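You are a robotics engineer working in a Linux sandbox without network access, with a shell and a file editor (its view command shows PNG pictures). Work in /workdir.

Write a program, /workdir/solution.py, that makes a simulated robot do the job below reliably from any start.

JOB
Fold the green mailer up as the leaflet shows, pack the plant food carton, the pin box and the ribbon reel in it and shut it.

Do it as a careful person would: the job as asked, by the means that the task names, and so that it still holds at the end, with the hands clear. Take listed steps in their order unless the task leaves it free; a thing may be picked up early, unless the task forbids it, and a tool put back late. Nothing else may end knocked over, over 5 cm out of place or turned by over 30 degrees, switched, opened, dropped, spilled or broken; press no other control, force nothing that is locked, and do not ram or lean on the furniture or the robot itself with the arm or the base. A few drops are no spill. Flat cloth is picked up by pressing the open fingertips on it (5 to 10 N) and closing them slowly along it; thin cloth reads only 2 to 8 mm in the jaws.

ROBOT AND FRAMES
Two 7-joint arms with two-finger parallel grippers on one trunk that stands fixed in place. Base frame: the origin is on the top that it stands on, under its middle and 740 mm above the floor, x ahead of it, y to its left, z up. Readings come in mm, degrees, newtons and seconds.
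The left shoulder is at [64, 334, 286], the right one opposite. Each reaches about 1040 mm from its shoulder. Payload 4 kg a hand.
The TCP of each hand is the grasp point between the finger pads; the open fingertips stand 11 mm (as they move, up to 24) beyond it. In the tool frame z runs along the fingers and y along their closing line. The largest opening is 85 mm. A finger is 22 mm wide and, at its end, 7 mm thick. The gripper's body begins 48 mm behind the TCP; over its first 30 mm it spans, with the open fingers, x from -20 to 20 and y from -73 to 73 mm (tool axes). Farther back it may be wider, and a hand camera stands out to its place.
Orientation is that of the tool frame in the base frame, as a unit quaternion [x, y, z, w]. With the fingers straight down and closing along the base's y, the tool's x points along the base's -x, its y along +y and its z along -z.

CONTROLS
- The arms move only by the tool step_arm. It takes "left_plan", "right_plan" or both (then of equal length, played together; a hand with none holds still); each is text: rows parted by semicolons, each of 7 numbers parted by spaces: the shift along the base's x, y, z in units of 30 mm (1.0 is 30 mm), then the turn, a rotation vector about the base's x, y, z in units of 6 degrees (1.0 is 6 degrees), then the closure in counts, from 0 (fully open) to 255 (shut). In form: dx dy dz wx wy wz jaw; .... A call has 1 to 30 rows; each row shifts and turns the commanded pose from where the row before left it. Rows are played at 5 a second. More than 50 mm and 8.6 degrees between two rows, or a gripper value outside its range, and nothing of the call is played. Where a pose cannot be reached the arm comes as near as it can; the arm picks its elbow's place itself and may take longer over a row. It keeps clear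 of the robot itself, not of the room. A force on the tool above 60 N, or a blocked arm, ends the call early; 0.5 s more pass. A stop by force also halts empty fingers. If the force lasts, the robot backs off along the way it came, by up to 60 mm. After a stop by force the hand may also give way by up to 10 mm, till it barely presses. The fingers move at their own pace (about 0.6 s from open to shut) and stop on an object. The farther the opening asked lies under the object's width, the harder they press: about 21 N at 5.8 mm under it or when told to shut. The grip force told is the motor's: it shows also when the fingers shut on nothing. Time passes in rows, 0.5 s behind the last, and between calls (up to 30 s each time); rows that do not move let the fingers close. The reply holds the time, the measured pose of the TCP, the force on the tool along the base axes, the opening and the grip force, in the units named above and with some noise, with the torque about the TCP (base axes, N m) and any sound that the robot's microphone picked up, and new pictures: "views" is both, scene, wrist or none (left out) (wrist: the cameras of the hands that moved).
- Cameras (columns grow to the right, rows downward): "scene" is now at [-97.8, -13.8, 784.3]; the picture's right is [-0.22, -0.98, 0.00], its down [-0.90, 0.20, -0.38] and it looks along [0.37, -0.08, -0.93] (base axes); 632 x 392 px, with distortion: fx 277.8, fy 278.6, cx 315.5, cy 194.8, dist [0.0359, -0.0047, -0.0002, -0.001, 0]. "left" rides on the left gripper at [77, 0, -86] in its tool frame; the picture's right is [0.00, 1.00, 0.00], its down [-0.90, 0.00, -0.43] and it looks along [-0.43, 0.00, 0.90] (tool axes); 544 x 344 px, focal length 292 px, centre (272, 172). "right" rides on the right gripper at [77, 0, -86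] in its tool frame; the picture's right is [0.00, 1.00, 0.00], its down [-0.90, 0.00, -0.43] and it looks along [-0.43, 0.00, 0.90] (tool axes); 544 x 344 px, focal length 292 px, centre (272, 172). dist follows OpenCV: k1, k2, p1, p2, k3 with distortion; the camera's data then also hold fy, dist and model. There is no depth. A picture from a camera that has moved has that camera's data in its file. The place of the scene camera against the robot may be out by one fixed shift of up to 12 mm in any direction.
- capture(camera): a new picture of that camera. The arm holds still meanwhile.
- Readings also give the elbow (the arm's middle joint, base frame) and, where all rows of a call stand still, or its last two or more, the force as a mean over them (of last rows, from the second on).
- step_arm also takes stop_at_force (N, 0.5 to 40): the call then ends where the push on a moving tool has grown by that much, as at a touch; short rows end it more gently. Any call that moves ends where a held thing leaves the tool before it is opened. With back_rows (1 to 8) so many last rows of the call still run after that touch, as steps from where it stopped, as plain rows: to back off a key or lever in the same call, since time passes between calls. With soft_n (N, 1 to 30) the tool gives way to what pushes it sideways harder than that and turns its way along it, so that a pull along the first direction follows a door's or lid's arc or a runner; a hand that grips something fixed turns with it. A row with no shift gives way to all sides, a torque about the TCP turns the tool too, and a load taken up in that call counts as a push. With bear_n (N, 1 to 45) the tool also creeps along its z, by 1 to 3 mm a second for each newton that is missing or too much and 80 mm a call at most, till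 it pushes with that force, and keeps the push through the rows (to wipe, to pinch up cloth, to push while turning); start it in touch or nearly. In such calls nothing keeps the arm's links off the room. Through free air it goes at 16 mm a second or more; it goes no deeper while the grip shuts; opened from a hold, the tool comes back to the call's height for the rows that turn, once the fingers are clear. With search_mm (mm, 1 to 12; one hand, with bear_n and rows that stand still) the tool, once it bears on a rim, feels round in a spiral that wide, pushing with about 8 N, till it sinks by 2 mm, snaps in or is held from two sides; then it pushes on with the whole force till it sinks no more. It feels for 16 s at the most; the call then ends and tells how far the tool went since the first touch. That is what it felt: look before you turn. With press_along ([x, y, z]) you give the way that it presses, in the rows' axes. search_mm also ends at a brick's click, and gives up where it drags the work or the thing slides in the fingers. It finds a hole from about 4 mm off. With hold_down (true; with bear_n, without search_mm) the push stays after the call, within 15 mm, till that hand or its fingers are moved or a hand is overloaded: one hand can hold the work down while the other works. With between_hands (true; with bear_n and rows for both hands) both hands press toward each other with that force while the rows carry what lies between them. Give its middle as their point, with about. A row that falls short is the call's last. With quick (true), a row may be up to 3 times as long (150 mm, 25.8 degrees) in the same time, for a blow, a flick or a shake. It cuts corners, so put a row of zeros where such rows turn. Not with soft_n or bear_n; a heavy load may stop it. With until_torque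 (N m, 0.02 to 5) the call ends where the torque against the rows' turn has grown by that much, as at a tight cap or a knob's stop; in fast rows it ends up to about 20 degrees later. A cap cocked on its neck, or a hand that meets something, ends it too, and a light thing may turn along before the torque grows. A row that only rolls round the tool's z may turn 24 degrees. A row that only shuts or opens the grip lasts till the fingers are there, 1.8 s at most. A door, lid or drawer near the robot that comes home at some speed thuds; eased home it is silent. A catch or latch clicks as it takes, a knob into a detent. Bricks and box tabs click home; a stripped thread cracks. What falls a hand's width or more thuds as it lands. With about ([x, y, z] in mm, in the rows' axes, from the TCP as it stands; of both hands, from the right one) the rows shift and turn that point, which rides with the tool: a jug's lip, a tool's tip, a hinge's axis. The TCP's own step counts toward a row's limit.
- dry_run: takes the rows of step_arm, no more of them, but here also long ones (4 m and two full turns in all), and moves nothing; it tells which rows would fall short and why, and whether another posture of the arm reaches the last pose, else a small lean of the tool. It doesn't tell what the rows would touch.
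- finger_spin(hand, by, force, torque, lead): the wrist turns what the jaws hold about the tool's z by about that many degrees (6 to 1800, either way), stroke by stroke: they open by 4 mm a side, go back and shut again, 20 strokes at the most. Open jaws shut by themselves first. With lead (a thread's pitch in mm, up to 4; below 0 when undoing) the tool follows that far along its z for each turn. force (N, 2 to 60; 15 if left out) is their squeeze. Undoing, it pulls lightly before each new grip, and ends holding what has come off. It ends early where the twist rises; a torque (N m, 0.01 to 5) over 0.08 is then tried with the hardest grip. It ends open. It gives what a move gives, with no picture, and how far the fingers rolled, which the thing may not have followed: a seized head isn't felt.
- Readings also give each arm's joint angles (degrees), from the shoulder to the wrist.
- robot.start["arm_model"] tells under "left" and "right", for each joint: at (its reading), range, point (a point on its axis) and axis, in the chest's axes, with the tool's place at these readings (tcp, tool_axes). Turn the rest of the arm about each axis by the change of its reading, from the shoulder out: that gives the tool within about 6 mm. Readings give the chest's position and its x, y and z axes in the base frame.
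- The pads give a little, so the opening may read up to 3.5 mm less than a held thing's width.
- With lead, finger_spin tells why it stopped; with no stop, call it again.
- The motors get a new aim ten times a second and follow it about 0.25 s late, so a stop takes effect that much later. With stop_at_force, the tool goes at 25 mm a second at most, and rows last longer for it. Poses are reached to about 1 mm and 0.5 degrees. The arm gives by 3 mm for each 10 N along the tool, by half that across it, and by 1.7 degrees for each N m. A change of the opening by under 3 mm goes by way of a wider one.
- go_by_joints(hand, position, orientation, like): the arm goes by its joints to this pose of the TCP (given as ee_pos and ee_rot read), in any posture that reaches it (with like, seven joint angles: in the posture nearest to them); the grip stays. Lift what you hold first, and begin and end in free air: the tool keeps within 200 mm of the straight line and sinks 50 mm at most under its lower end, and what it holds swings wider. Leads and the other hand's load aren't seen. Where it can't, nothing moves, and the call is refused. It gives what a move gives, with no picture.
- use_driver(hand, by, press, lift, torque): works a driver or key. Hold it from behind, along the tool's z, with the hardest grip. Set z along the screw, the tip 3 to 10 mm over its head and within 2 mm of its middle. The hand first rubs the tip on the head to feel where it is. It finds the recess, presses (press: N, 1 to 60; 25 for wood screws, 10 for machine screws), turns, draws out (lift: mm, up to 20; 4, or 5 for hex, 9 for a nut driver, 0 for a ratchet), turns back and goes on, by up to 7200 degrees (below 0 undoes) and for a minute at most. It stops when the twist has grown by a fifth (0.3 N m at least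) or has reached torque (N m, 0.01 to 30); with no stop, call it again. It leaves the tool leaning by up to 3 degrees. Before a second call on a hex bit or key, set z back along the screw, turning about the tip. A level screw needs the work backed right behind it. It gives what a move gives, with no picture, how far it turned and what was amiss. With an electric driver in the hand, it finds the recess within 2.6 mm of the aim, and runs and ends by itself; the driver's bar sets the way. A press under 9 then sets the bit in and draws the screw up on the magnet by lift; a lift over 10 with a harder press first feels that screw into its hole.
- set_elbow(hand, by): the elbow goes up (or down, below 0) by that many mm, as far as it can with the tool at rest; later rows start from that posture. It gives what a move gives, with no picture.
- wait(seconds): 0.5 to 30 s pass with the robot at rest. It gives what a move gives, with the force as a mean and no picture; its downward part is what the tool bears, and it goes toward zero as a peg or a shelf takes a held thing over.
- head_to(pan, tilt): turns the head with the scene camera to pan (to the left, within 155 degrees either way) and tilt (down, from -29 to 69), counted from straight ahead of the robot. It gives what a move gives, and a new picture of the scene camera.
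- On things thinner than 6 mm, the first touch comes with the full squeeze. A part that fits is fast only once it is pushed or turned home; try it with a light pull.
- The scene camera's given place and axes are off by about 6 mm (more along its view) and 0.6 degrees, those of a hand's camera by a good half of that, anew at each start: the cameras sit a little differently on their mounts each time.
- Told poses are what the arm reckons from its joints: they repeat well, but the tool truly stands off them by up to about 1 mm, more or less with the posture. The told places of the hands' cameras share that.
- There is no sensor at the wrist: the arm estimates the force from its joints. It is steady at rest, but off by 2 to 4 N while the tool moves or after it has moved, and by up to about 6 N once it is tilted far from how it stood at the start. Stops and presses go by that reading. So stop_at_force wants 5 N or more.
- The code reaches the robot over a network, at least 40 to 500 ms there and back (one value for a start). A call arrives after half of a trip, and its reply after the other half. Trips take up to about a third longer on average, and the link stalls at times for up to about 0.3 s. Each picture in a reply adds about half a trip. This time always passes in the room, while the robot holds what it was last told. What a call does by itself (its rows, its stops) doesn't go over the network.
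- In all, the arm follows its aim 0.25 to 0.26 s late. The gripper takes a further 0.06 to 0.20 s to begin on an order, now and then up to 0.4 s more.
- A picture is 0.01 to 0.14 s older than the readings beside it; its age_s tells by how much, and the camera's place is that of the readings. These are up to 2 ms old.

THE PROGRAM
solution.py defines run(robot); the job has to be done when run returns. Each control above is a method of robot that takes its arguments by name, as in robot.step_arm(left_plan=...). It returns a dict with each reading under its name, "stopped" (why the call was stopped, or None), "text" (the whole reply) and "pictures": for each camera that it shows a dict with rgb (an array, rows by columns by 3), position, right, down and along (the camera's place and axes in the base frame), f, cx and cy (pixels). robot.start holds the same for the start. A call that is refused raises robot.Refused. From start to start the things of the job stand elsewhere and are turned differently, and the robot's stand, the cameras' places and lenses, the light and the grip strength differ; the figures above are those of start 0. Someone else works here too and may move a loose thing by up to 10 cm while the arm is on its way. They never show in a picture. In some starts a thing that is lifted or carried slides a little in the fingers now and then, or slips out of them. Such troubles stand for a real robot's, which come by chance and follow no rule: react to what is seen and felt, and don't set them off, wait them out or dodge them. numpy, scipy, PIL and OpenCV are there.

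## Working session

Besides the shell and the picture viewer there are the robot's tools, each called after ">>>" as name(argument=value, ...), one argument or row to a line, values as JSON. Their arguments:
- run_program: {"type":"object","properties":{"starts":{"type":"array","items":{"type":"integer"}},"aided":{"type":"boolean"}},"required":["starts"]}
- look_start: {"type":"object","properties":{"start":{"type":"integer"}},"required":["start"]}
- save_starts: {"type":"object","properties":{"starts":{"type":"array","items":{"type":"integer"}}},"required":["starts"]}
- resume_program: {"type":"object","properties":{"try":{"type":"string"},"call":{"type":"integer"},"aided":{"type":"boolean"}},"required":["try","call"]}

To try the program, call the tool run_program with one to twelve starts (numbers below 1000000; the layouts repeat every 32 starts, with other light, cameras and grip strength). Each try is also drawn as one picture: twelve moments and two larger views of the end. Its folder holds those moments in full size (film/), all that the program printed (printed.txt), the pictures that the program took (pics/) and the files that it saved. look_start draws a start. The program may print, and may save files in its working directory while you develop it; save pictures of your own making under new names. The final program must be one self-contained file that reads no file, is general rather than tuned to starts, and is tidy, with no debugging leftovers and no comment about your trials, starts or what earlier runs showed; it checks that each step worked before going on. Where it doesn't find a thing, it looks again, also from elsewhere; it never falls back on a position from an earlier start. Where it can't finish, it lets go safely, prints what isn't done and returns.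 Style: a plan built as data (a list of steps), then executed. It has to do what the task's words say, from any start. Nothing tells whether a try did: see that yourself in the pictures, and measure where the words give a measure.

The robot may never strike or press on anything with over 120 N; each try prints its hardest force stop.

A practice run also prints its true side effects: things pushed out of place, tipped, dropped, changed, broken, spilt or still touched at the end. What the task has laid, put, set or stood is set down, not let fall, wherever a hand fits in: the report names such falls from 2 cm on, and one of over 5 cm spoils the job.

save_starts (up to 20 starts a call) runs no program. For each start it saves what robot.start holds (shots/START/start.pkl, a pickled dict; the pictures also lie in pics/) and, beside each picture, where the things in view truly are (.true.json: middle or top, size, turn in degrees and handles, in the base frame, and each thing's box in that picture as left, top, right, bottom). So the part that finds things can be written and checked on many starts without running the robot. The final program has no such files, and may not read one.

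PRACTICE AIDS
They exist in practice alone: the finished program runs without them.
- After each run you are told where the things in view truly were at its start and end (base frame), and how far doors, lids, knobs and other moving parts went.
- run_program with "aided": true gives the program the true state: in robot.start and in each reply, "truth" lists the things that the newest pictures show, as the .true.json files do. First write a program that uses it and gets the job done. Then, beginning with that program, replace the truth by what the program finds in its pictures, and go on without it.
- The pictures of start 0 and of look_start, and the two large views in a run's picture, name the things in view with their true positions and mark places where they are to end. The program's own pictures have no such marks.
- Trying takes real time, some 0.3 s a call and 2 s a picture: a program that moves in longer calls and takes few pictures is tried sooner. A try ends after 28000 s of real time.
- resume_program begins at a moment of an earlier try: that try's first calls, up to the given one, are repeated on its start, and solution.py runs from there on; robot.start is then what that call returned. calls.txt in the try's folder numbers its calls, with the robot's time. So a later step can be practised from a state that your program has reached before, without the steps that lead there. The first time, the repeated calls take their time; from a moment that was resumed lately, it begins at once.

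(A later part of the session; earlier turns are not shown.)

```bash
cd /workdir && wc -l my/src/*.py && cat my/src/a_base.py my/src/b_arm.py
```

```text
  140 my/src/a_base.py
  238 my/src/b_arm.py
  160 my/src/c_model.py
  241 my/src/d_vision.py
  272 my/src/e_moves.py
  215 my/src/f_room.py
  707 my/src/g_job.py
 1973 total
"""Fold the green mailer, pack the carton, the pin box and the reel in it, and shut it.

Lengths are in mm, angles in degrees and forces in newtons. The mailer's own frame has
its origin under the middle of its floor, Y toward the lid and Z up. The mailer is worked
on with its lid toward the robot, so side +1 (its +X) is the left hand's and side -1 the
right hand's; a hand is named by its side.
"""
import itertools
from collections import namedtuple
from contextlib import suppress
from copy import deepcopy
from functools import partial

import cv2
import numpy as np
from scipy import ndimage, sparse
from scipy.sparse.csgraph import dijkstra
from scipy.spatial import cKDTree
from scipy.spatial.transform import Rotation

HAND = {1: "left", -1: "right"}
UP = np.array([0.0, 0.0, 1.0])


class Trouble(Exception):
    """A step cannot go on as planned."""


# ---------------------------------------------------------------- geometry

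def vec(*values):
    return np.array(values, float)


def norm(v):
    return np.linalg.norm(v, axis=-1)


def unit(v):
    v = np.asarray(v, float)
    return v / np.maximum(norm(v), 1e-9)[..., None]


def dot(a, b):
    return np.sum(a * b, axis=-1)


def sind(angle):
    return np.sin(np.radians(angle))


def cosd(angle):
    return np.cos(np.radians(angle))


def bearing(y, x):
    return np.degrees(np.arctan2(y, x))


def wrap(angle, period=360):
    return (angle + period / 2) % period - period / 2


def turn(rotation_vector):
    return Rotation.from_rotvec(rotation_vector, degrees=True).as_matrix()


def turn_between(old, new):
    return Rotation.from_matrix(new @ old.T).as_rotvec(degrees=True)


def about_z(angle):
    return np.array([[cosd(angle), -sind(angle), 0], [sind(angle), cosd(angle), 0], [0, 0, 1]])


def apply(rotations, points):
    return np.einsum("...ij,...j->...i", rotations, points)


def to_base(place, points):
    """Base coordinates of points given in a frame that lies at place = (x, y, yaw)."""
    return np.asarray(points, float) @ about_z(place[2]).T + vec(place[0], place[1], 0)


def to_local(place, points):
    return (np.asarray(points, float) - vec(place[0], place[1], 0)) @ about_z(place[2])


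def shortfall(value, least):
    return np.maximum(least - value, 0)


class Way(namedtuple("Way", "tip axes width rows squeeze", defaults=(0, 1, False))):
    """A waypoint: the point between the fingers' ends, the tool's axes (as columns), the
    opening, the least number of rows to get there, and whether the jaws are told to shut."""

    @property
    def tcp(self):
        return self.tip - self.axes[:, 2] * finger_overhang(self.width)

    def distance(self, other):
        return norm(self.tip - other.tip) + norm(turn_between(self.axes, other.axes)) + abs(self.width - other.width)

    def but(self, **changes):
        return self._replace(**{"rows": 1, **changes})

    def shifted(self, x=0.0, y=0.0, z=0.0, **changes):
        return self.but(tip=self.tip + vec(x, y, z), **changes)

    def backed(self, distance, **changes):
        return self.but(tip=self.tip - distance * self.axes[:, 2], **changes)

    def at(self, place):
        return self._replace(tip=to_base(place, self.tip), axes=about_z(place[2]) @ self.axes)

    def seen_from(self, place):
        return self._replace(tip=to_local(place, self.tip), axes=about_z(-place[2]) @ self.axes)


def place_under(way, local):
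    """The place of the frame in which a waypoint is the local one."""
    yaw = bearing(*(way.axes @ local.axes.T)[1::-1, 0])
    return vec(*(way.tip - about_z(yaw) @ local.tip)[:2], yaw)


def finger_overhang(width):
    """How far the fingers' ends stand beyond the TCP at this opening."""
    return np.sqrt(57.15 ** 2 - (np.clip(width, 0, 85) / 2 - 5) ** 2) - 32.1


def hanging(camera_bearing):
    """Axes of a tool that points straight down and has its camera toward this bearing."""
    return about_z(camera_bearing) @ np.diag([1.0, -1.0, -1.0])


def leaning(front=0.0, side=0.0, camera_bearing=-90.0):
    """Tool axes in the mailer's frame; the wrist leans toward its front and its +X."""
    return turn([0, side, 0]) @ turn([front, 0, 0]) @ hanging(camera_bearing)


# ---------------------------------------------------------------- the robot's body

SHOULDER = {side: vec(60, 330 * side, 285.6) for side in HAND}
UPPER_ARM, FOREARM, WRIST_TO_TCP = 420.8, 314.3, 309.4
MAST = np.array([(32, 0, 108, 48)] + [(25 - 0.24 * z, 0, z, 28) for z in range(150, 700, 35)], float)
PEDESTALS = np.array([(0, 0, 25, 54), (0, 0, 70, 48)]
                     + [(60, 330 * side, z, 52) for side in HAND for z in range(30, 320, 40)], float)
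TRUNK = np.vstack([MAST, PEDESTALS])
UPPER_ARM_ROOM = {side: np.array([(60, 330 * side, z, 66) for z in range(290, 460, 40)], float) for side in HAND}


def gap(balls, others):
    """The least clearance between two sets of balls (x, y, z, radius), for each pose."""
    a, b = balls[..., :, None, :], others[..., None, :, :]
    return (norm(a[..., :3] - b[..., :3]) - a[..., 3] - b[..., 3]).min(axis=(-1, -2))


class Arm:
    """One arm at each of some waypoints, its elbow up or as near as can be to a given place."""

    # Balls in the tool's frame: x, y, z, radius, and how y follows half the opening.
    GRIPPER = np.array(
        [(0, k * y, z, r, k * follows) for k in (1, -1) for y, z, r, follows in
         ((4, 8, 12, 1), (7, -9, 14, 1), (18, -29, 18, 1), (34, -46, 20, 0.5), (48, -66, 22, 0))]
        + [(0, 0, -60, 28, 0), (72, 0, -98, 26, 0), (55, 25, -165, 25, 0), (55, -25, -165, 25, 0)]
        + [(0, 0, -z, 42, 0) for z in range(105, 316, 35)], float)
    LOAD = np.array([(x, 0, 8, 26, 0) for x in (-32, 32)], float)

    def __init__(self, side, ways, elbow=None):
        self.side = side
        self.shape = np.vstack([self.GRIPPER, self.LOAD]) if ways[0].squeeze else self.GRIPPER
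        self.axes = np.array([way.axes for way in ways])
        self.width = np.array([way.width for way in ways], float)
        self.along = self.axes[:, :, 2]
        self.tcp = np.array([way.tip for way in ways]) - self.along * finger_overhang(self.width)[:, None]
        self.wrist = self.tcp - WRIST_TO_TCP * self.along
        self.span = norm(self.wrist - SHOULDER[side])
        out = unit(self.wrist - SHOULDER[side])
        toward = UP if elbow is None else elbow - SHOULDER[side]
        up = unit(toward - out * dot(out, toward)[:, None])
        cos = np.clip((UPPER_ARM ** 2 + self.span ** 2 - FOREARM ** 2)
                      / (2 * UPPER_ARM * self.span), -0.999, 0.999)[:, None]
        self.elbow = SHOULDER[side] + UPPER_ARM * (cos * out + np.sqrt(1 - cos ** 2) * up)

    def hand_balls(self):
        local = np.repeat(self.shape[None, :, :4], len(self.tcp), axis=0)
        local[:, :, 1] += self.shape[:, 4] * self.width[:, None] / 2
        local[:, :, :3] = self.tcp[:, None] + local[:, :, :3] @ self.axes.transpose(0, 2, 1)
        return local

    def balls(self):
        links = np.concatenate([np.linspace(self.wrist, self.elbow, 8, axis=1),
                                np.linspace(self.elbow, SHOULDER[self.side], 9, axis=1)], axis=1)
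        links = np.concatenate([links, np.full(links.shape[:2] + (1,), 48.0)], axis=2)
        return np.concatenate([self.hand_balls(), links], axis=1)

    def joints(self):
        """The joint angles: each is the angle between the axes of the joints on either side of it."""
        links = [UP, unit(self.elbow - SHOULDER[self.side]), unit(self.wrist - self.elbow), self.along]
        shoulder, elbow, wrist = (unit(np.cross(a, b)) for a, b in zip(links, links[1:]))
        shoulder *= np.sign(dot(shoulder, elbow))[:, None]
        axes = [vec(0, 1, 0), UP, shoulder, links[1], elbow, links[2], wrist, links[3], -self.axes[:, :, 1]]
        angles = [bearing(dot(np.cross(a, c), b), dot(a, c)) for a, b, c in zip(axes, axes[1:], axes[2:])]
        return np.transpose(angles) * vec(-self.side, 1, self.side, 1, self.side, 1, self.side)

    def strain(self):
        """Zero where the pose is within reach and clear of the trunk, else by how much it is not."""
        twist, bend, roll = self.joints().T[4:]
        return (shortfall(self.span, 255) + shortfall(715, self.span)
                + shortfall(norm((self.wrist - SHOULDER[self.side])[:, :2]), 150)
                + shortfall(bend, 10) + shortfall(112, bend)
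                + shortfall(100, abs(twist)) + shortfall(155, abs(roll))
                + shortfall(gap(self.balls()[:, :-11], np.vstack([TRUNK, UPPER_ARM_ROOM[-self.side]])), 10))


def to_polar(side, way):
    """The wrist's bearing and distance from the shoulder, the tip's height, the tool's lean and its roll."""
    wrist = way.tip - (WRIST_TO_TCP + 20) * way.axes[:, 2] - SHOULDER[side]
    azimuth = bearing(wrist[1], wrist[0])
    lean = unit(np.cross(way.axes[:, 2], UP)) * np.degrees(np.arccos(np.clip(-way.axes[2, 2], -1, 1)))
    heading = bearing(*(turn(-lean) @ way.axes)[1::-1, 0])
    return vec(azimuth, norm(wrist[:2]), way.tip[2], *(lean @ about_z(heading))[:2], wrap(heading - azimuth))


def from_polar(side, polar, like):
    azimuth, distance, height, lean_x, lean_y, roll = polar
    axes = about_z(azimuth + roll) @ turn([lean_x, lean_y, 0]) @ hanging(0)
    tip = SHOULDER[side] + distance * vec(cosd(azimuth), sind(azimuth), 0) + (WRIST_TO_TCP + 20) * axes[:, 2]
    return like.but(tip=vec(tip[0], tip[1], height), axes=axes)


class Rig:
    """Plays waypoints (base frame) on the robot and keeps track of where each hand is aimed."""

    ROW_MM, ROW_DEGREES, MAX_ROWS = 30.0, 7.0, 30
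    NEWTONS_PER_MM = 2.6

    def __init__(self, robot):
        self.robot = robot
        self.reply = robot.start
        self.aim = {side: self.measured(side) for side in HAND}
        self.clicks = 0

    def reading(self, side, name):
        return np.array(self.reply[f"{HAND[side]}_{name}"], float)

    def measured(self, side):
        axes = Rotation.from_quat(self.reading(side, "ee_rot")).as_matrix()
        width = float(np.clip(self.reading(side, "grip_width"), 0, 85))
        return Way(self.reading(side, "ee_pos") + axes[:, 2] * finger_overhang(width), axes, width)

    def body(self, side):
        return Arm(side, [self.measured(side)], self.reading(side, "elbow")).balls()[0]

    def roll(self, side):
        return -side * self.reading(side, "joint angles")[6]

    def resync(self, side):
        """Take the measured pose for the aim; the jaws keep their order."""
        now, aim = self.measured(side), self.aim[side]
        self.aim[side] = aim.but(tip=now.tcp + now.axes[:, 2] * finger_overhang(aim.width), axes=now.axes)

    def trim(self, side):
        """In free air a hand is where it is aimed, so the reckoned aim is drawn toward the reading."""
        aim, now = self.aim[side], self.measured(side)
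        self.aim[side] = aim.but(tip=aim.tip + 0.4 * (now.tcp - aim.tcp),
                                 axes=turn(0.4 * turn_between(aim.axes, now.axes)) @ aim.axes)

    def call(self, control, **arguments):
        try:
            reply = getattr(self.robot, control)(**arguments)
        except self.robot.Refused as refusal:
            raise Trouble(f"{control} was refused: {refusal}") from refusal
        self.reply = {**self.reply, **reply}
        self.clicks += str(reply.get("heard")).count("click")
        return reply

    def rows(self, start, ways, pace):
        """The waypoints cut into steps that fit a row."""
        steps = []
        for way in ways:
            shift, rotation = way.tcp - start.tcp, turn_between(start.axes, way.axes)
            count = max(way.rows, int(np.ceil(max(norm(shift) / (self.ROW_MM * pace),
                                                  norm(rotation) / min(self.ROW_DEGREES * pace, 8.3)))))
            for part in np.arange(1, count + 1) / count:
                axes = turn(rotation * part) @ start.axes
                width = start.width + (way.width - start.width) * part
                tip = start.tcp + shift * part + axes[:, 2] * finger_overhang(width)
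                steps.append(Way(tip, axes, width, 1, way.squeeze))
            start = way
        return steps

    def plan_text(self, side, steps):
        rows = []
        for last, step in zip([self.aim[side]] + steps, steps):
            numbers = [*(step.tcp - last.tcp) / 30, *turn_between(last.axes, step.axes) / 6]
            jaw = 255 if step.squeeze else np.clip(255 - 3 * step.width, 0, 255)
            rows.append(" ".join(f"{number:.4f}" for number in numbers) + f" {jaw:.0f}")
        return ";".join(rows)

    def in_step(self, paths, pace):
        """The rows of paths = {side: waypoints}; the hand that is done first waits."""
        steps = {side: self.rows(self.aim[side], ways, pace) for side, ways in paths.items()}
        count = max(map(len, steps.values()))
        return {side: rows + rows[-1:] * (count - len(rows)) for side, rows in steps.items()}

    def crowding(self, paths, pace):
        """By how much the arms would come too near each other on these paths."""
        return shortfall(gap(*(Arm(side, rows).balls() for side, rows in self.in_step(paths, pace).items())), 5).max()

    def move(self, paths, pace=1.0, touch=None, resumes=8):
        """Move the hands along paths = {side: waypoints}. With touch (a force), stop where
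        something is met. Gives whether the move ran to its end."""
        steps = self.in_step(paths, pace)
        for first in range(0, max(map(len, steps.values())), self.MAX_ROWS):
            part = {side: rows[first:first + self.MAX_ROWS] for side, rows in steps.items()}
            plans = {f"{HAND[side]}_plan": self.plan_text(side, rows) for side, rows in part.items()}
            reply = self.call("step_arm", **plans, **({"stop_at_force": touch} if touch else {}))
            self.aim.update({side: rows[-1] for side, rows in part.items()})
            if reply["stopped"]:
                left_over = {side: rows[first:] for side, rows in steps.items()}
                return self.after_stop(reply["stopped"], left_over, pace, touch, resumes)
            if any("out of reach" in key for key in reply):
                for side in paths:
                    self.resync(side)
                raise Trouble("a pose was out of reach")
        return True

    def after_stop(self, reason, steps, pace, touch, resumes):
        """A stop takes both hands' aims back to where they are. Card that slips out from
        between open fingers is no reason to halt, so such a move is played to its end."""
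        resting = {side: [aim] for side, aim in self.aim.items() if side not in steps}
        for side in HAND:
            self.resync(side)
        if resumes and "left the tool" in reason and not any(self.aim[side].squeeze for side in HAND):
            row = int(reason.split("row ")[1].split()[0]) if "row " in reason else self.MAX_ROWS
            rest = {side: rows[row:] or rows[-1:] for side, rows in steps.items()}
            return self.move({**resting, **rest}, pace, touch, resumes - 1)
        if touch and "as was asked" in reason:
            return False
        raise Trouble(reason)

    def can_reach(self, side, strokes):
        """Whether the robot itself finds that the hand can go along these strokes."""
        most = self.MAX_ROWS // len(strokes)
        some = [ways[n] for ways in strokes for n in np.unique(np.linspace(0, len(ways) - 1, most).astype(int))]
        return "fall short" not in self.call("dry_run", **{f"{HAND[side]}_plan": self.plan_text(side, some)})["text"]

    def take_posture(self, side, joints):
        """Rows let the elbow stray. Swing it to these joint angles, by steps so small that the hand keeps still."""
        now, aim = self.reading(side, "joint angles"), self.aim[side]
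        if abs(joints[0] - now[0]) < 11:
            return
        with suppress(Trouble):
            for like in np.linspace(now, joints, 2 + int(abs(joints - now).max() / 30))[1:]:
                if self.call("go_by_joints", hand=HAND[side], position=aim.tcp.tolist(), like=like.tolist(),
                             orientation=Rotation.from_matrix(aim.axes).as_quat().tolist())["stopped"]:
                    return self.resync(side)

    def pinch_lightly(self, side, width, force):
        """Set the jaws so that they close to under this width with less than this force."""
        for _ in range(5):
            too_hard, too_wide = self.reading(side, "gripper_force") - force, self.reading(side, "grip_width") - width
            if max(too_hard, too_wide) < 0:
                return
            change = np.clip(too_hard / 6, 0, 0.7) + 1 / 3 if too_hard >= 0 else -np.clip(too_wide, 0, 0.7) - 1 / 3
            self.move({side: [self.aim[side].but(width=self.aim[side].width + change, rows=3)]})

    def press(self, side, force):
        """Bear down with this force on what the hand rests on."""
        for _ in range(3):
            missing = force - self.reading(side, "wrist_force")[2]
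            if abs(missing) < 4:
                return
            sink = np.clip(missing / self.NEWTONS_PER_MM, -5, 5)
            self.move({side: [self.aim[side].shifted(z=-sink, rows=2)]})
```

```bash
cd /workdir && cat my/src/c_model.py my/src/d_vision.py
```

```text
# ---------------------------------------------------------------- the things' shapes

UNKNOWN, TABLE, GREEN, YELLOW, PURPLE, PINK, FLOOR, CLUTTER = range(8)

Panel = namedtuple("Panel", "parent hinge out outline")


def part(side, name):
    return f"{HAND[side]} {name}"


def mirrored(*half):
    return list(half) + [(-x, y) for x, y in reversed(half)]


def side_panels(s):
    """The panels on one side, as they lie in the flat blank."""
    def strip(x0, x1, y0, y1):
        return [(x0, -y0), (x1, -y1), (x1, y1), (x0, y0)]

    ear = [(90, 59.5), (140, 59.5), (140, 107), (118, 121), (90, 123)]
    wing = [(82, 129), (102, 134), (122, 149), (141, 173), (141, 205), (82, 227)]
    panels = {
        "front ear": ("front wall", 90, [(x, -y) for x, y in ear]),
        "back ear": ("back wall", 90, ear),
        "outer wall": ("floor", 93.2, strip(93.2, 162.2, 56.5, 56.5)),
        "wall top": (part(s, "outer wall"), 162.2, strip(162.2, 169.2, 52.5, 52.5)),
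        "inner wall": (part(s, "wall top"), 169.2, strip(169.2, 235, 52.5, 50)),
        "wing": ("lid", 82, wing)}
    return {part(s, name): Panel(parent, (s * x, 0), (s, 0), [(s * u, v) for u, v in outline])
            for name, (parent, x, outline) in panels.items()}


PANELS = {
    "floor": Panel(None, (0, 0), (0, 1), mirrored((93.2, -56.5), (93.2, 56.5))),
    "front wall": Panel("floor", (0, -56.5), (0, -1), mirrored((90, -125.5), (90, -56.5))),
    "back wall": Panel("floor", (0, 56.5), (0, 1), mirrored((90, 56.5), (90, 125.6))),
    "lid": Panel("back wall", (0, 125.6), (0, 1), mirrored((82, 125.6), (82, 235.2))),
    "tuck": Panel("lid", (0, 235.2), (0, 1), mirrored((77, 235.2), (77, 281), (72, 292), (61, 297))),
    **side_panels(1), **side_panels(-1)}
INDEX = {name: i for i, name in enumerate(PANELS)}


class Blank:
    """Tables of the flat blank: its hinges, the bounds of its panels, and points on edges and faces."""

    def __init__(self):
        self.hinges = np.array([(*panel.hinge, 1.5) for panel in PANELS.values()])
        self.axes = np.cross([(*panel.out, 0) for panel in PANELS.values()], UP)
        self.carried_by = np.eye(len(PANELS), dtype=bool)
        self.bounds = np.tile(vec(0, 0, 1e3), (len(PANELS), 8, 1))
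        edges = []
        for i, panel in enumerate(PANELS.values()):
            if panel.parent:
                self.carried_by[i] |= self.carried_by[INDEX[panel.parent]]
            corners = np.array(panel.outline, float)
            for k, (a, b) in enumerate(zip(corners, np.roll(corners, -1, axis=0))):
                out = unit(vec(b[1] - a[1], a[0] - b[0]))
                out *= np.sign(out @ (a - corners.mean(axis=0)))
                self.bounds[i, k] = (*out, out @ a)
                count = int(norm(b - a) / 7.5)
                edges += [(i, *(a + (b - a) * (n + 0.5) / count), 1.5, *out, 0) for n in range(count)]
        edges = np.array(edges)
        self.edge_panel, self.edge_point, self.edge_out = edges[:, 0].astype(int), edges[:, 1:4], edges[:, 4:]
        self.edge_is_cut = self.depth(self.edge_point + self.edge_out).max(axis=1) < 0
        grid = np.mgrid[-230:231:20, -117:297:18, 3:4].reshape(3, -1).T.astype(float)
        self.face_point = grid[self.depth(grid).max(axis=1) >= 0]
        self.face_panel = self.depth(self.face_point).argmax(axis=1)

    def depth(self, points):
        """How far each point lies within each panel; points may be given for each panel."""
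        points = points.reshape(len(points), -1, 1, 3)
        return (self.bounds[..., 2] - points[..., 0] * self.bounds[..., 0]
                - points[..., 1] * self.bounds[..., 1]).min(axis=-1)

    def margin(self, points):
        """How far each point lies within the blank's outline (below 0: outside it)."""
        distance = norm(points[:, None, :2] - self.edge_point[self.edge_is_cut, :2]).min(axis=1)
        return np.where(self.depth(points).max(axis=1) >= 0, distance, -distance)


BLANK = Blank()


class Mailer:
    """Where the mailer lies, how far each crease is folded, and how sure each of those angles is."""

    def __init__(self, place=(0, 0, 0), folds=()):
        self.place = vec(*place)
        self.angles = vec(*(dict(folds).get(name, 0) for name in PANELS))
        self.doubt = np.full(len(PANELS), 0.3)
        self.doubt[INDEX["floor"]] = 0.01

    def __getitem__(self, name):
        return self.angles[INDEX[name]]

    def expect(self, name, angle, doubt=5.0):
        self.angles[INDEX[name]], self.doubt[INDEX[name]] = angle, doubt

    def frames(self):
        """Each panel's rotation and shift, from the flat blank into the base frame."""
        folds = turn(BLANK.axes * self.angles[:, None])
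        rotations, shifts = [about_z(self.place[2])], [vec(*self.place[:2], 0)]
        for panel, fold, hinge in list(zip(PANELS.values(), folds, BLANK.hinges))[1:]:
            rotation, shift = rotations[INDEX[panel.parent]], shifts[INDEX[panel.parent]]
            rotations.append(rotation @ fold)
            shifts.append(shift + rotation @ (hinge - fold @ hinge))
        return np.array(rotations), np.array(shifts)

    def surface(self):
        """Points on its faces and along its cut edges."""
        rotations, shifts = self.frames()
        panel = np.concatenate([BLANK.face_panel, BLANK.edge_panel[BLANK.edge_is_cut]])
        points = np.vstack([BLANK.face_point, BLANK.edge_point[BLANK.edge_is_cut]])
        return apply(rotations[panel], points) + shifts[panel]


def range_to_card(frames, eye, points):
    """How far from the eye the ray through each point first meets a panel."""
    rotations, shifts = frames
    origin = apply(rotations.transpose(0, 2, 1), eye - shifts)
    rays = np.einsum("pji,nj->npi", rotations, unit(points - eye))
    reach = (1.5 - origin[:, 2]) / np.where(abs(rays[..., 2]) < 1e-6, 1e-6, rays[..., 2])
    hit = (reach > 0) & (BLANK.depth(origin + rays * reach[..., None]) > -0.5)
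    return np.where(hit, reach, np.inf).min(axis=1)


class Good(namedtuple("Good", "name colour length width")):
    """One of the things to pack. Its frame lies under its middle, X along its length."""

    HEIGHT = 16.0

    @property
    def is_round(self):
        return self.length == self.width

    def turn_between(self, old, new):
        return 0.0 if self.is_round else wrap(new[2] - old[2], 180)

    def has_moved(self, old, new, leeway):
        return norm(new[:2] - old[:2]) > leeway or abs(self.turn_between(old, new)) > 12

    def rim(self):
        """Points round the coloured part of its top, and their outward directions."""
        if self.is_round:
            out = np.array([about_z(angle)[:, 0] for angle in range(0, 360, 12)])
            return 0.42 * self.width * out + self.HEIGHT * UP, out
        half = vec(self.length, self.width, 0) / 2
        sides = [(about_z(angle), t) for angle in range(0, 360, 90) for t in np.linspace(-0.85, 0.85, 9)]
        return (np.array([axes @ vec(1, t, 0) * half for axes, t in sides]) + self.HEIGHT * UP,
                np.array([axes[:, 0] for axes, _ in sides]))

    def top(self):
        return np.vstack([self.rim()[0] * vec(k, k, 1) for k in (0.45, 0.7, 0.92)])


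GOODS = (Good("plant food carton", YELLOW, 100, 50), Good("pin box", PURPLE, 85, 45),
         Good("ribbon reel", PINK, 54, 54))


# ---------------------------------------------------------------- seeing

BEIGE = np.float32([200, 178, 138])

# For each colour, a mix of the channels that is high on it and nought on the table and in its shadows.
TINT = {GREEN: (-0.645, 1, -0.355), YELLOW: (0.33, 0.4, -1), PURPLE: (0.645, -1, 0.355), PINK: (0.645, -1, 0.355)}


def table_colour(rgb):
    hue, saturation, value = cv2.split(cv2.cvtColor(rgb / 255, cv2.COLOR_RGB2HSV))
    beige = (hue > 24) & (hue < 64) & (saturation > 0.15) & (saturation < 0.42) & (value > 0.45)
    if beige.sum() < 500:
        return BEIGE
    return np.median(rgb[beige & (value > 0.75 * np.percentile(value[beige], 90))], axis=0)


def colour_labels(rgb):
    """What each pixel shows, in a picture that is balanced so that the table is BEIGE."""
    hue, saturation, value = cv2.split(cv2.cvtColor(rgb / BEIGE[0], cv2.COLOR_RGB2HSV))
    labels = np.full(hue.shape, UNKNOWN, np.uint8)
    labels[(saturation < 0.3) & (value < 0.62)] = FLOOR
    labels[(saturation < 0.19) & (value > 0.8)] = CLUTTER
    labels[(hue > 10) & (hue < 35) & (saturation > 0.48) & (value > 0.3)] = CLUTTER
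    labels[(hue > 26) & (hue < 62) & (saturation > 0.22) & (saturation < 0.41) & (value > 0.66)] = TABLE
    labels[(hue > 35) & (hue < 62) & (saturation > np.interp(value, [0.5, 0.9], [0.65, 0.42])) & (value > 0.45)] = YELLOW
    labels[(hue > 90) & (hue < 162) & (saturation > 0.2) & (value > 0.15)] = GREEN
    labels[(hue > 250) & (hue < 316) & (saturation > 0.2) & (value > 0.25)] = PURPLE
    labels[((hue > 322) | (hue < 4)) & (saturation > 0.24) & (value > 0.4)] = PINK
    return labels


class View:
    """One picture. Its mount (a shift and a small turn, in the camera's axes) corrects the
    camera's told place; the array is shared by all pictures of that camera."""

    def __init__(self, camera, picture, mount, arms):
        self.camera, self.mount, self.arms = camera, mount, arms
        self.told_eye = np.array(picture["position"], float)
        self.told_axes = np.array([picture["right"], picture["down"], picture["along"]], float)
        self.focal = vec(picture["f"], picture.get("fy", picture["f"]))
        self.centre = vec(picture["cx"], picture["cy"])
        self.distortion = picture.get("dist", np.zeros(5))
        rgb = cv2.GaussianBlur(np.asarray(picture["rgb"], np.float32), (0, 0), 0.7)
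        self.rgb = rgb * (BEIGE / table_colour(rgb))
        self.labels = colour_labels(self.rgb)
        self.size = vec(rgb.shape[1], rgb.shape[0])

    @property
    def eye(self):
        return self.told_eye + self.mount[:3] @ self.told_axes

    @property
    def axes(self):
        return turn(self.mount[3:]).T @ self.told_axes

    def project(self, points):
        """Pixels of base points; those that cannot be in the picture come far outside it."""
        local = (points - self.eye) @ self.axes.T
        x, y = np.moveaxis(local[..., :2] / np.maximum(local[..., 2:], 1.0), -1, 0)
        k1, k2, p1, p2, k3 = self.distortion
        r2 = x * x + y * y
        radial = 1 + r2 * (k1 + r2 * (k2 + r2 * k3))
        bent = np.stack([x * radial + 2 * p1 * x * y + p2 * (r2 + 2 * x * x),
                         y * radial + 2 * p2 * x * y + p1 * (r2 + 2 * y * y)], axis=-1)
        return np.where((r2 < 3)[..., None], bent * self.focal + self.centre, -1e3)

    def within(self, pixels, border=0):
        return ((pixels >= border) & (pixels <= self.size - 1 - border)).all(axis=-1)

    def label_at(self, points):
        pixels = self.project(points)
        column, row = np.moveaxis(np.clip(np.rint(pixels), 0, self.size - 1).astype(int), -1, 0)
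        return np.where(self.within(pixels), self.labels[row, column], UNKNOWN)

    def hidden(self, points, margin=0.0, trunk=TRUNK):
        """Whether the robot stands between the camera and each point."""
        balls = np.vstack([self.arms, trunk])
        balls = balls[norm(balls[:, :3] - self.eye) > balls[:, 3] + 15]
        centres = balls[:, :3] - self.eye
        radii = balls[:, 3] + margin * np.minimum(norm(centres) / 300, 1)
        along = unit(points - self.eye) @ centres.T
        between = (along > 0) & (along < norm(points - self.eye)[..., None] + radii / 2)
        return (between & (dot(centres, centres) - along ** 2 < radii ** 2)).any(axis=-1)

    def colour_ends(self, colour, points, out, reach):
        """Look along out, within reach mm of each point, for where a colour ends. Gives the
        pixels per mm there, how many mm farther out it ends, and whether an end was found."""
        if not len(points):
            return np.zeros(0), np.zeros(0), np.zeros(0, bool)
        pixels = self.project(points)
        outward = self.project(points + out) - pixels
        scale = norm(outward)
        window = np.clip(reach * scale, 1.5, 30)
        steps = np.arange(-np.ceil(window.max()) - 3, np.ceil(window.max()) + 3.1, 0.5)
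        lines = np.float32(pixels[:, None] + steps[:, None] * unit(outward)[:, None])
        profile = cv2.remap(self.rgb, lines, None, cv2.INTER_LINEAR, borderMode=cv2.BORDER_REPLICATE) @ TINT[colour]
        inner, outer, offset = profile[:, 2:-8], profile[:, 8:-2], abs(steps[5:-5]) / window[:, None]
        score = np.where(offset <= 1, (inner - 1.8 * np.maximum(outer, 0)) * (1 - 0.4 * offset), 0)
        near = score.argmax(axis=1)[:, None] + np.arange(10)
        fall = np.take_along_axis(-np.diff(profile, axis=1), near, axis=1)
        fall = np.maximum(fall - 0.4 * fall.max(axis=1, keepdims=True), 1e-6)
        shift = dot(fall, steps[near] + 0.25) / fall.sum(axis=1)
        return scale, shift / scale, (score.max(axis=1) > 8) & (abs(shift) <= window)


Edges = namedtuple("Edges", "panel point out scale shift found")


def visible_edges(view, frames, chosen):
    """Points of the mailer's edges at which green should end in this view: their panel,
    their place and their outward direction across the line of sight."""
    eye = view.eye
    panel, is_cut = BLANK.edge_panel[chosen], BLANK.edge_is_cut[chosen]
    rotations = frames[0][panel]
    middle = apply(rotations, BLANK.edge_point[chosen]) + frames[1][panel]
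    in_plane = apply(rotations, BLANK.edge_out[chosen])
    face = rotations[:, :, 2] * np.sign(dot(eye - middle, rotations[:, :, 2]))[:, None]
    out = unit(np.cross(np.cross(face, in_plane), middle - eye))
    out *= np.sign(dot(out, in_plane))[:, None]
    point = middle + 1.5 * np.where(is_cut[:, None], face, out)
    pixels = view.project(point)
    scale = norm(view.project(point + out) - pixels)
    keep = view.within(pixels, 6) & (dot(out, in_plane) > 0.2) & ~view.hidden(point, 3)
    panel, is_cut, face, point, out, scale = (a[keep] for a in (panel, is_cut, face, point, out, scale))
    if keep.any():
        in_front = range_to_card(frames, eye, point - out * (2 / scale)[:, None]) > norm(point - eye) - 8
        behind = range_to_card(frames, eye, point + out * (3 / scale + 1)[:, None])
        rim_shows = is_cut & (-3 * dot(face, out) * scale > 1.8) & (behind > norm(point - eye) - 8)
        keep = in_front & (np.isinf(behind) | rim_shows)
        panel, point, out = panel[keep], point[keep], out[keep]
    return panel, point, out


def match_edges(view, frames, reach, chosen=slice(None)):
    panel, point, out = visible_edges(view, frames, chosen)
    return Edges(panel, point, out, *view.colour_ends(GREEN, point, out, reach))


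def edge_weights(scale, shift, reach):
    noise = np.hypot(0.6, 0.8 / scale)
    return noise ** -2.0 / (1 + (shift / np.maximum(noise, reach / 3)) ** 2) ** 2


def fit_mailer(mailer, views, reaches=(14, 10, 7, 5, 4, 3, 3), calibrate=False):
    """Bring the mailer's place and creases (with calibrate, also the cameras' mounts) into
    line with the edges in the views. Gives the share of its edges that were found."""
    mounts = {view.camera: view.mount for view in views} if calibrate else {}
    expected = mailer.angles.copy()
    leeway = np.concatenate([vec(50, 50, 20), mailer.doubt]
                            + [vec(3, 3, 4, 0.3, 0.3, 0.3) * (2 if name == "scene" else 1) for name in mounts])
    for reach in reaches:
        frames = mailer.frames()
        axes, hinges = apply(frames[0], BLANK.axes), apply(frames[0], BLANK.hinges) + frames[1]
        normal = np.diag(leeway ** -2.0)
        pull = normal @ np.concatenate([np.zeros(3), expected - mailer.angles, *(-m for m in mounts.values())])
        found = []
        for view in views:
            edges = match_edges(view, frames, reach)
            found.extend(edges.found)
            panel, point, out, scale, shift, _ = (a[edges.found] for a in edges)
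            lever = np.radians(dot(np.cross(axes, point[:, None] - hinges), out[:, None]))
            swing = np.radians(np.cross(point - frames[1][0], out)[:, 2:])
            camera = -np.hstack([out @ view.told_axes.T,
                                 np.radians(np.cross(point - view.eye, out)) @ view.told_axes.T])
            slopes = np.hstack([out[:, :2], swing, lever * BLANK.carried_by[panel]]
                               + [camera * (name == view.camera) for name in mounts])
            weight = edge_weights(scale, shift, reach)
            normal += slopes.T @ (slopes * weight[:, None])
            pull += slopes.T @ (weight * shift)
        change = np.linalg.solve(normal, pull)
        mailer.place = mailer.place + change[:3]
        mailer.angles = mailer.angles + change[3:3 + len(PANELS)]
        for mount, step in zip(mounts.values(), change[3 + len(PANELS):].reshape(-1, 6)):
            mount += step
    return np.mean(found) if len(found) >= 20 else 0.0


def choose_angles(mailer, views, names, options):
    """Set some creases to those of the optional angles that the edges in the views bear out best."""
    creases = [INDEX[name] for name in names]
    chosen = BLANK.carried_by[BLANK.edge_panel][:, creases].any(axis=1)

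    def support(angles):
        mailer.angles[creases] = angles
        matches = [match_edges(view, mailer.frames(), 4, chosen) for view in views]
        return sum(dot(edges.found * np.exp(-(edges.shift / 4) ** 2) - 0.3, np.minimum(edges.scale, 1))
                   for edges in matches)

    mailer.angles[creases] = max(options, key=support)
    mailer.doubt[creases] = 5.0


def search_colour(views, colour, shape, centre, span, yaws):
    """The place, within span mm of a centre and at one of the yaws, where a shape's points cover most of a colour."""
    cell = 6
    levels, level = np.unique(np.rint(shape[:, 2] / 8) * 8, return_inverse=True)
    inner, rim = span // cell, int(norm(shape[:, :2]).max() / cell) + 1
    offsets = np.mgrid[-inner - rim:inner + rim + 1, -inner - rim:inner + rim + 1, 0:1][..., 0]
    ground = np.moveaxis(offsets, 0, -1) * cell + vec(*centre[:2], 0)
    worth = np.zeros(CLUTTER + 1, np.float32)
    worth[[colour, TABLE]] = 1, -1
    evidence = [sum(worth[view.label_at(ground + UP * z)] for view in views) for z in levels]
    size, best = 2 * inner + 1, []
    for yaw in yaws:
        cells = np.rint(shape @ about_z(yaw).T / cell).astype(int)[:, :2] + rim
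        total = sum(evidence[k][i:i + size, j:j + size] for (i, j), k in zip(cells, level))
        total = cv2.GaussianBlur(total, (0, 0), 1.0)
        peak = np.array(np.unravel_index(total.argmax(), total.shape))
        best.append((total.max(), *(centre[:2] + (peak - inner) * cell), yaw))
    return vec(*max(best)[1:])


def find_good(good, views, centre, span, base=0.0):
    """The place of a good that lies flat at this height within span mm of a centre, or None."""
    place = search_colour(views, good.colour, good.top() + UP * base, centre, span,
                          [0] if good.is_round else range(0, 180, 10))
    rim, rim_out = good.rim()
    for reach in (16, 12, 9, 6, 5, 5):
        normal, pull, found = np.diag(vec(30, 30, 30) ** -2), np.zeros(3), []
        for view in views:
            point, level_out = to_base(place, rim) + UP * base, rim_out @ about_z(place[2]).T
            if not good.is_round:
                point[dot(level_out, view.eye - point) > 0, 2] = base
            out = unit(np.cross(np.cross(UP, level_out), point - view.eye))
            out *= np.sign(dot(out, level_out))[:, None]
            keep = view.within(view.project(point), 6) & ~view.hidden(point)
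            scale, shift, seen = view.colour_ends(good.colour, point[keep], out[keep], reach)
            slopes = np.hstack([out[:, :2], np.radians(np.cross(point - vec(*place[:2], 0), out)[:, 2:])])[keep]
            weight = edge_weights(scale, shift, reach) * seen
            normal += slopes.T @ (slopes * weight[:, None])
            pull += slopes.T @ (weight * shift)
            found.append(seen.sum() / len(rim))
        place = place + np.linalg.solve(normal, pull)
    return place if max(found) > 0.6 and coverage(good, views, place, base) > 0.35 else None


def coverage(good, views, place, base=0.0):
    """The share of a good's top that shows its colour, if it lies at this place."""
    return max((view.label_at(to_base(place, good.top()) + UP * base) == good.colour).mean() for view in views)
```

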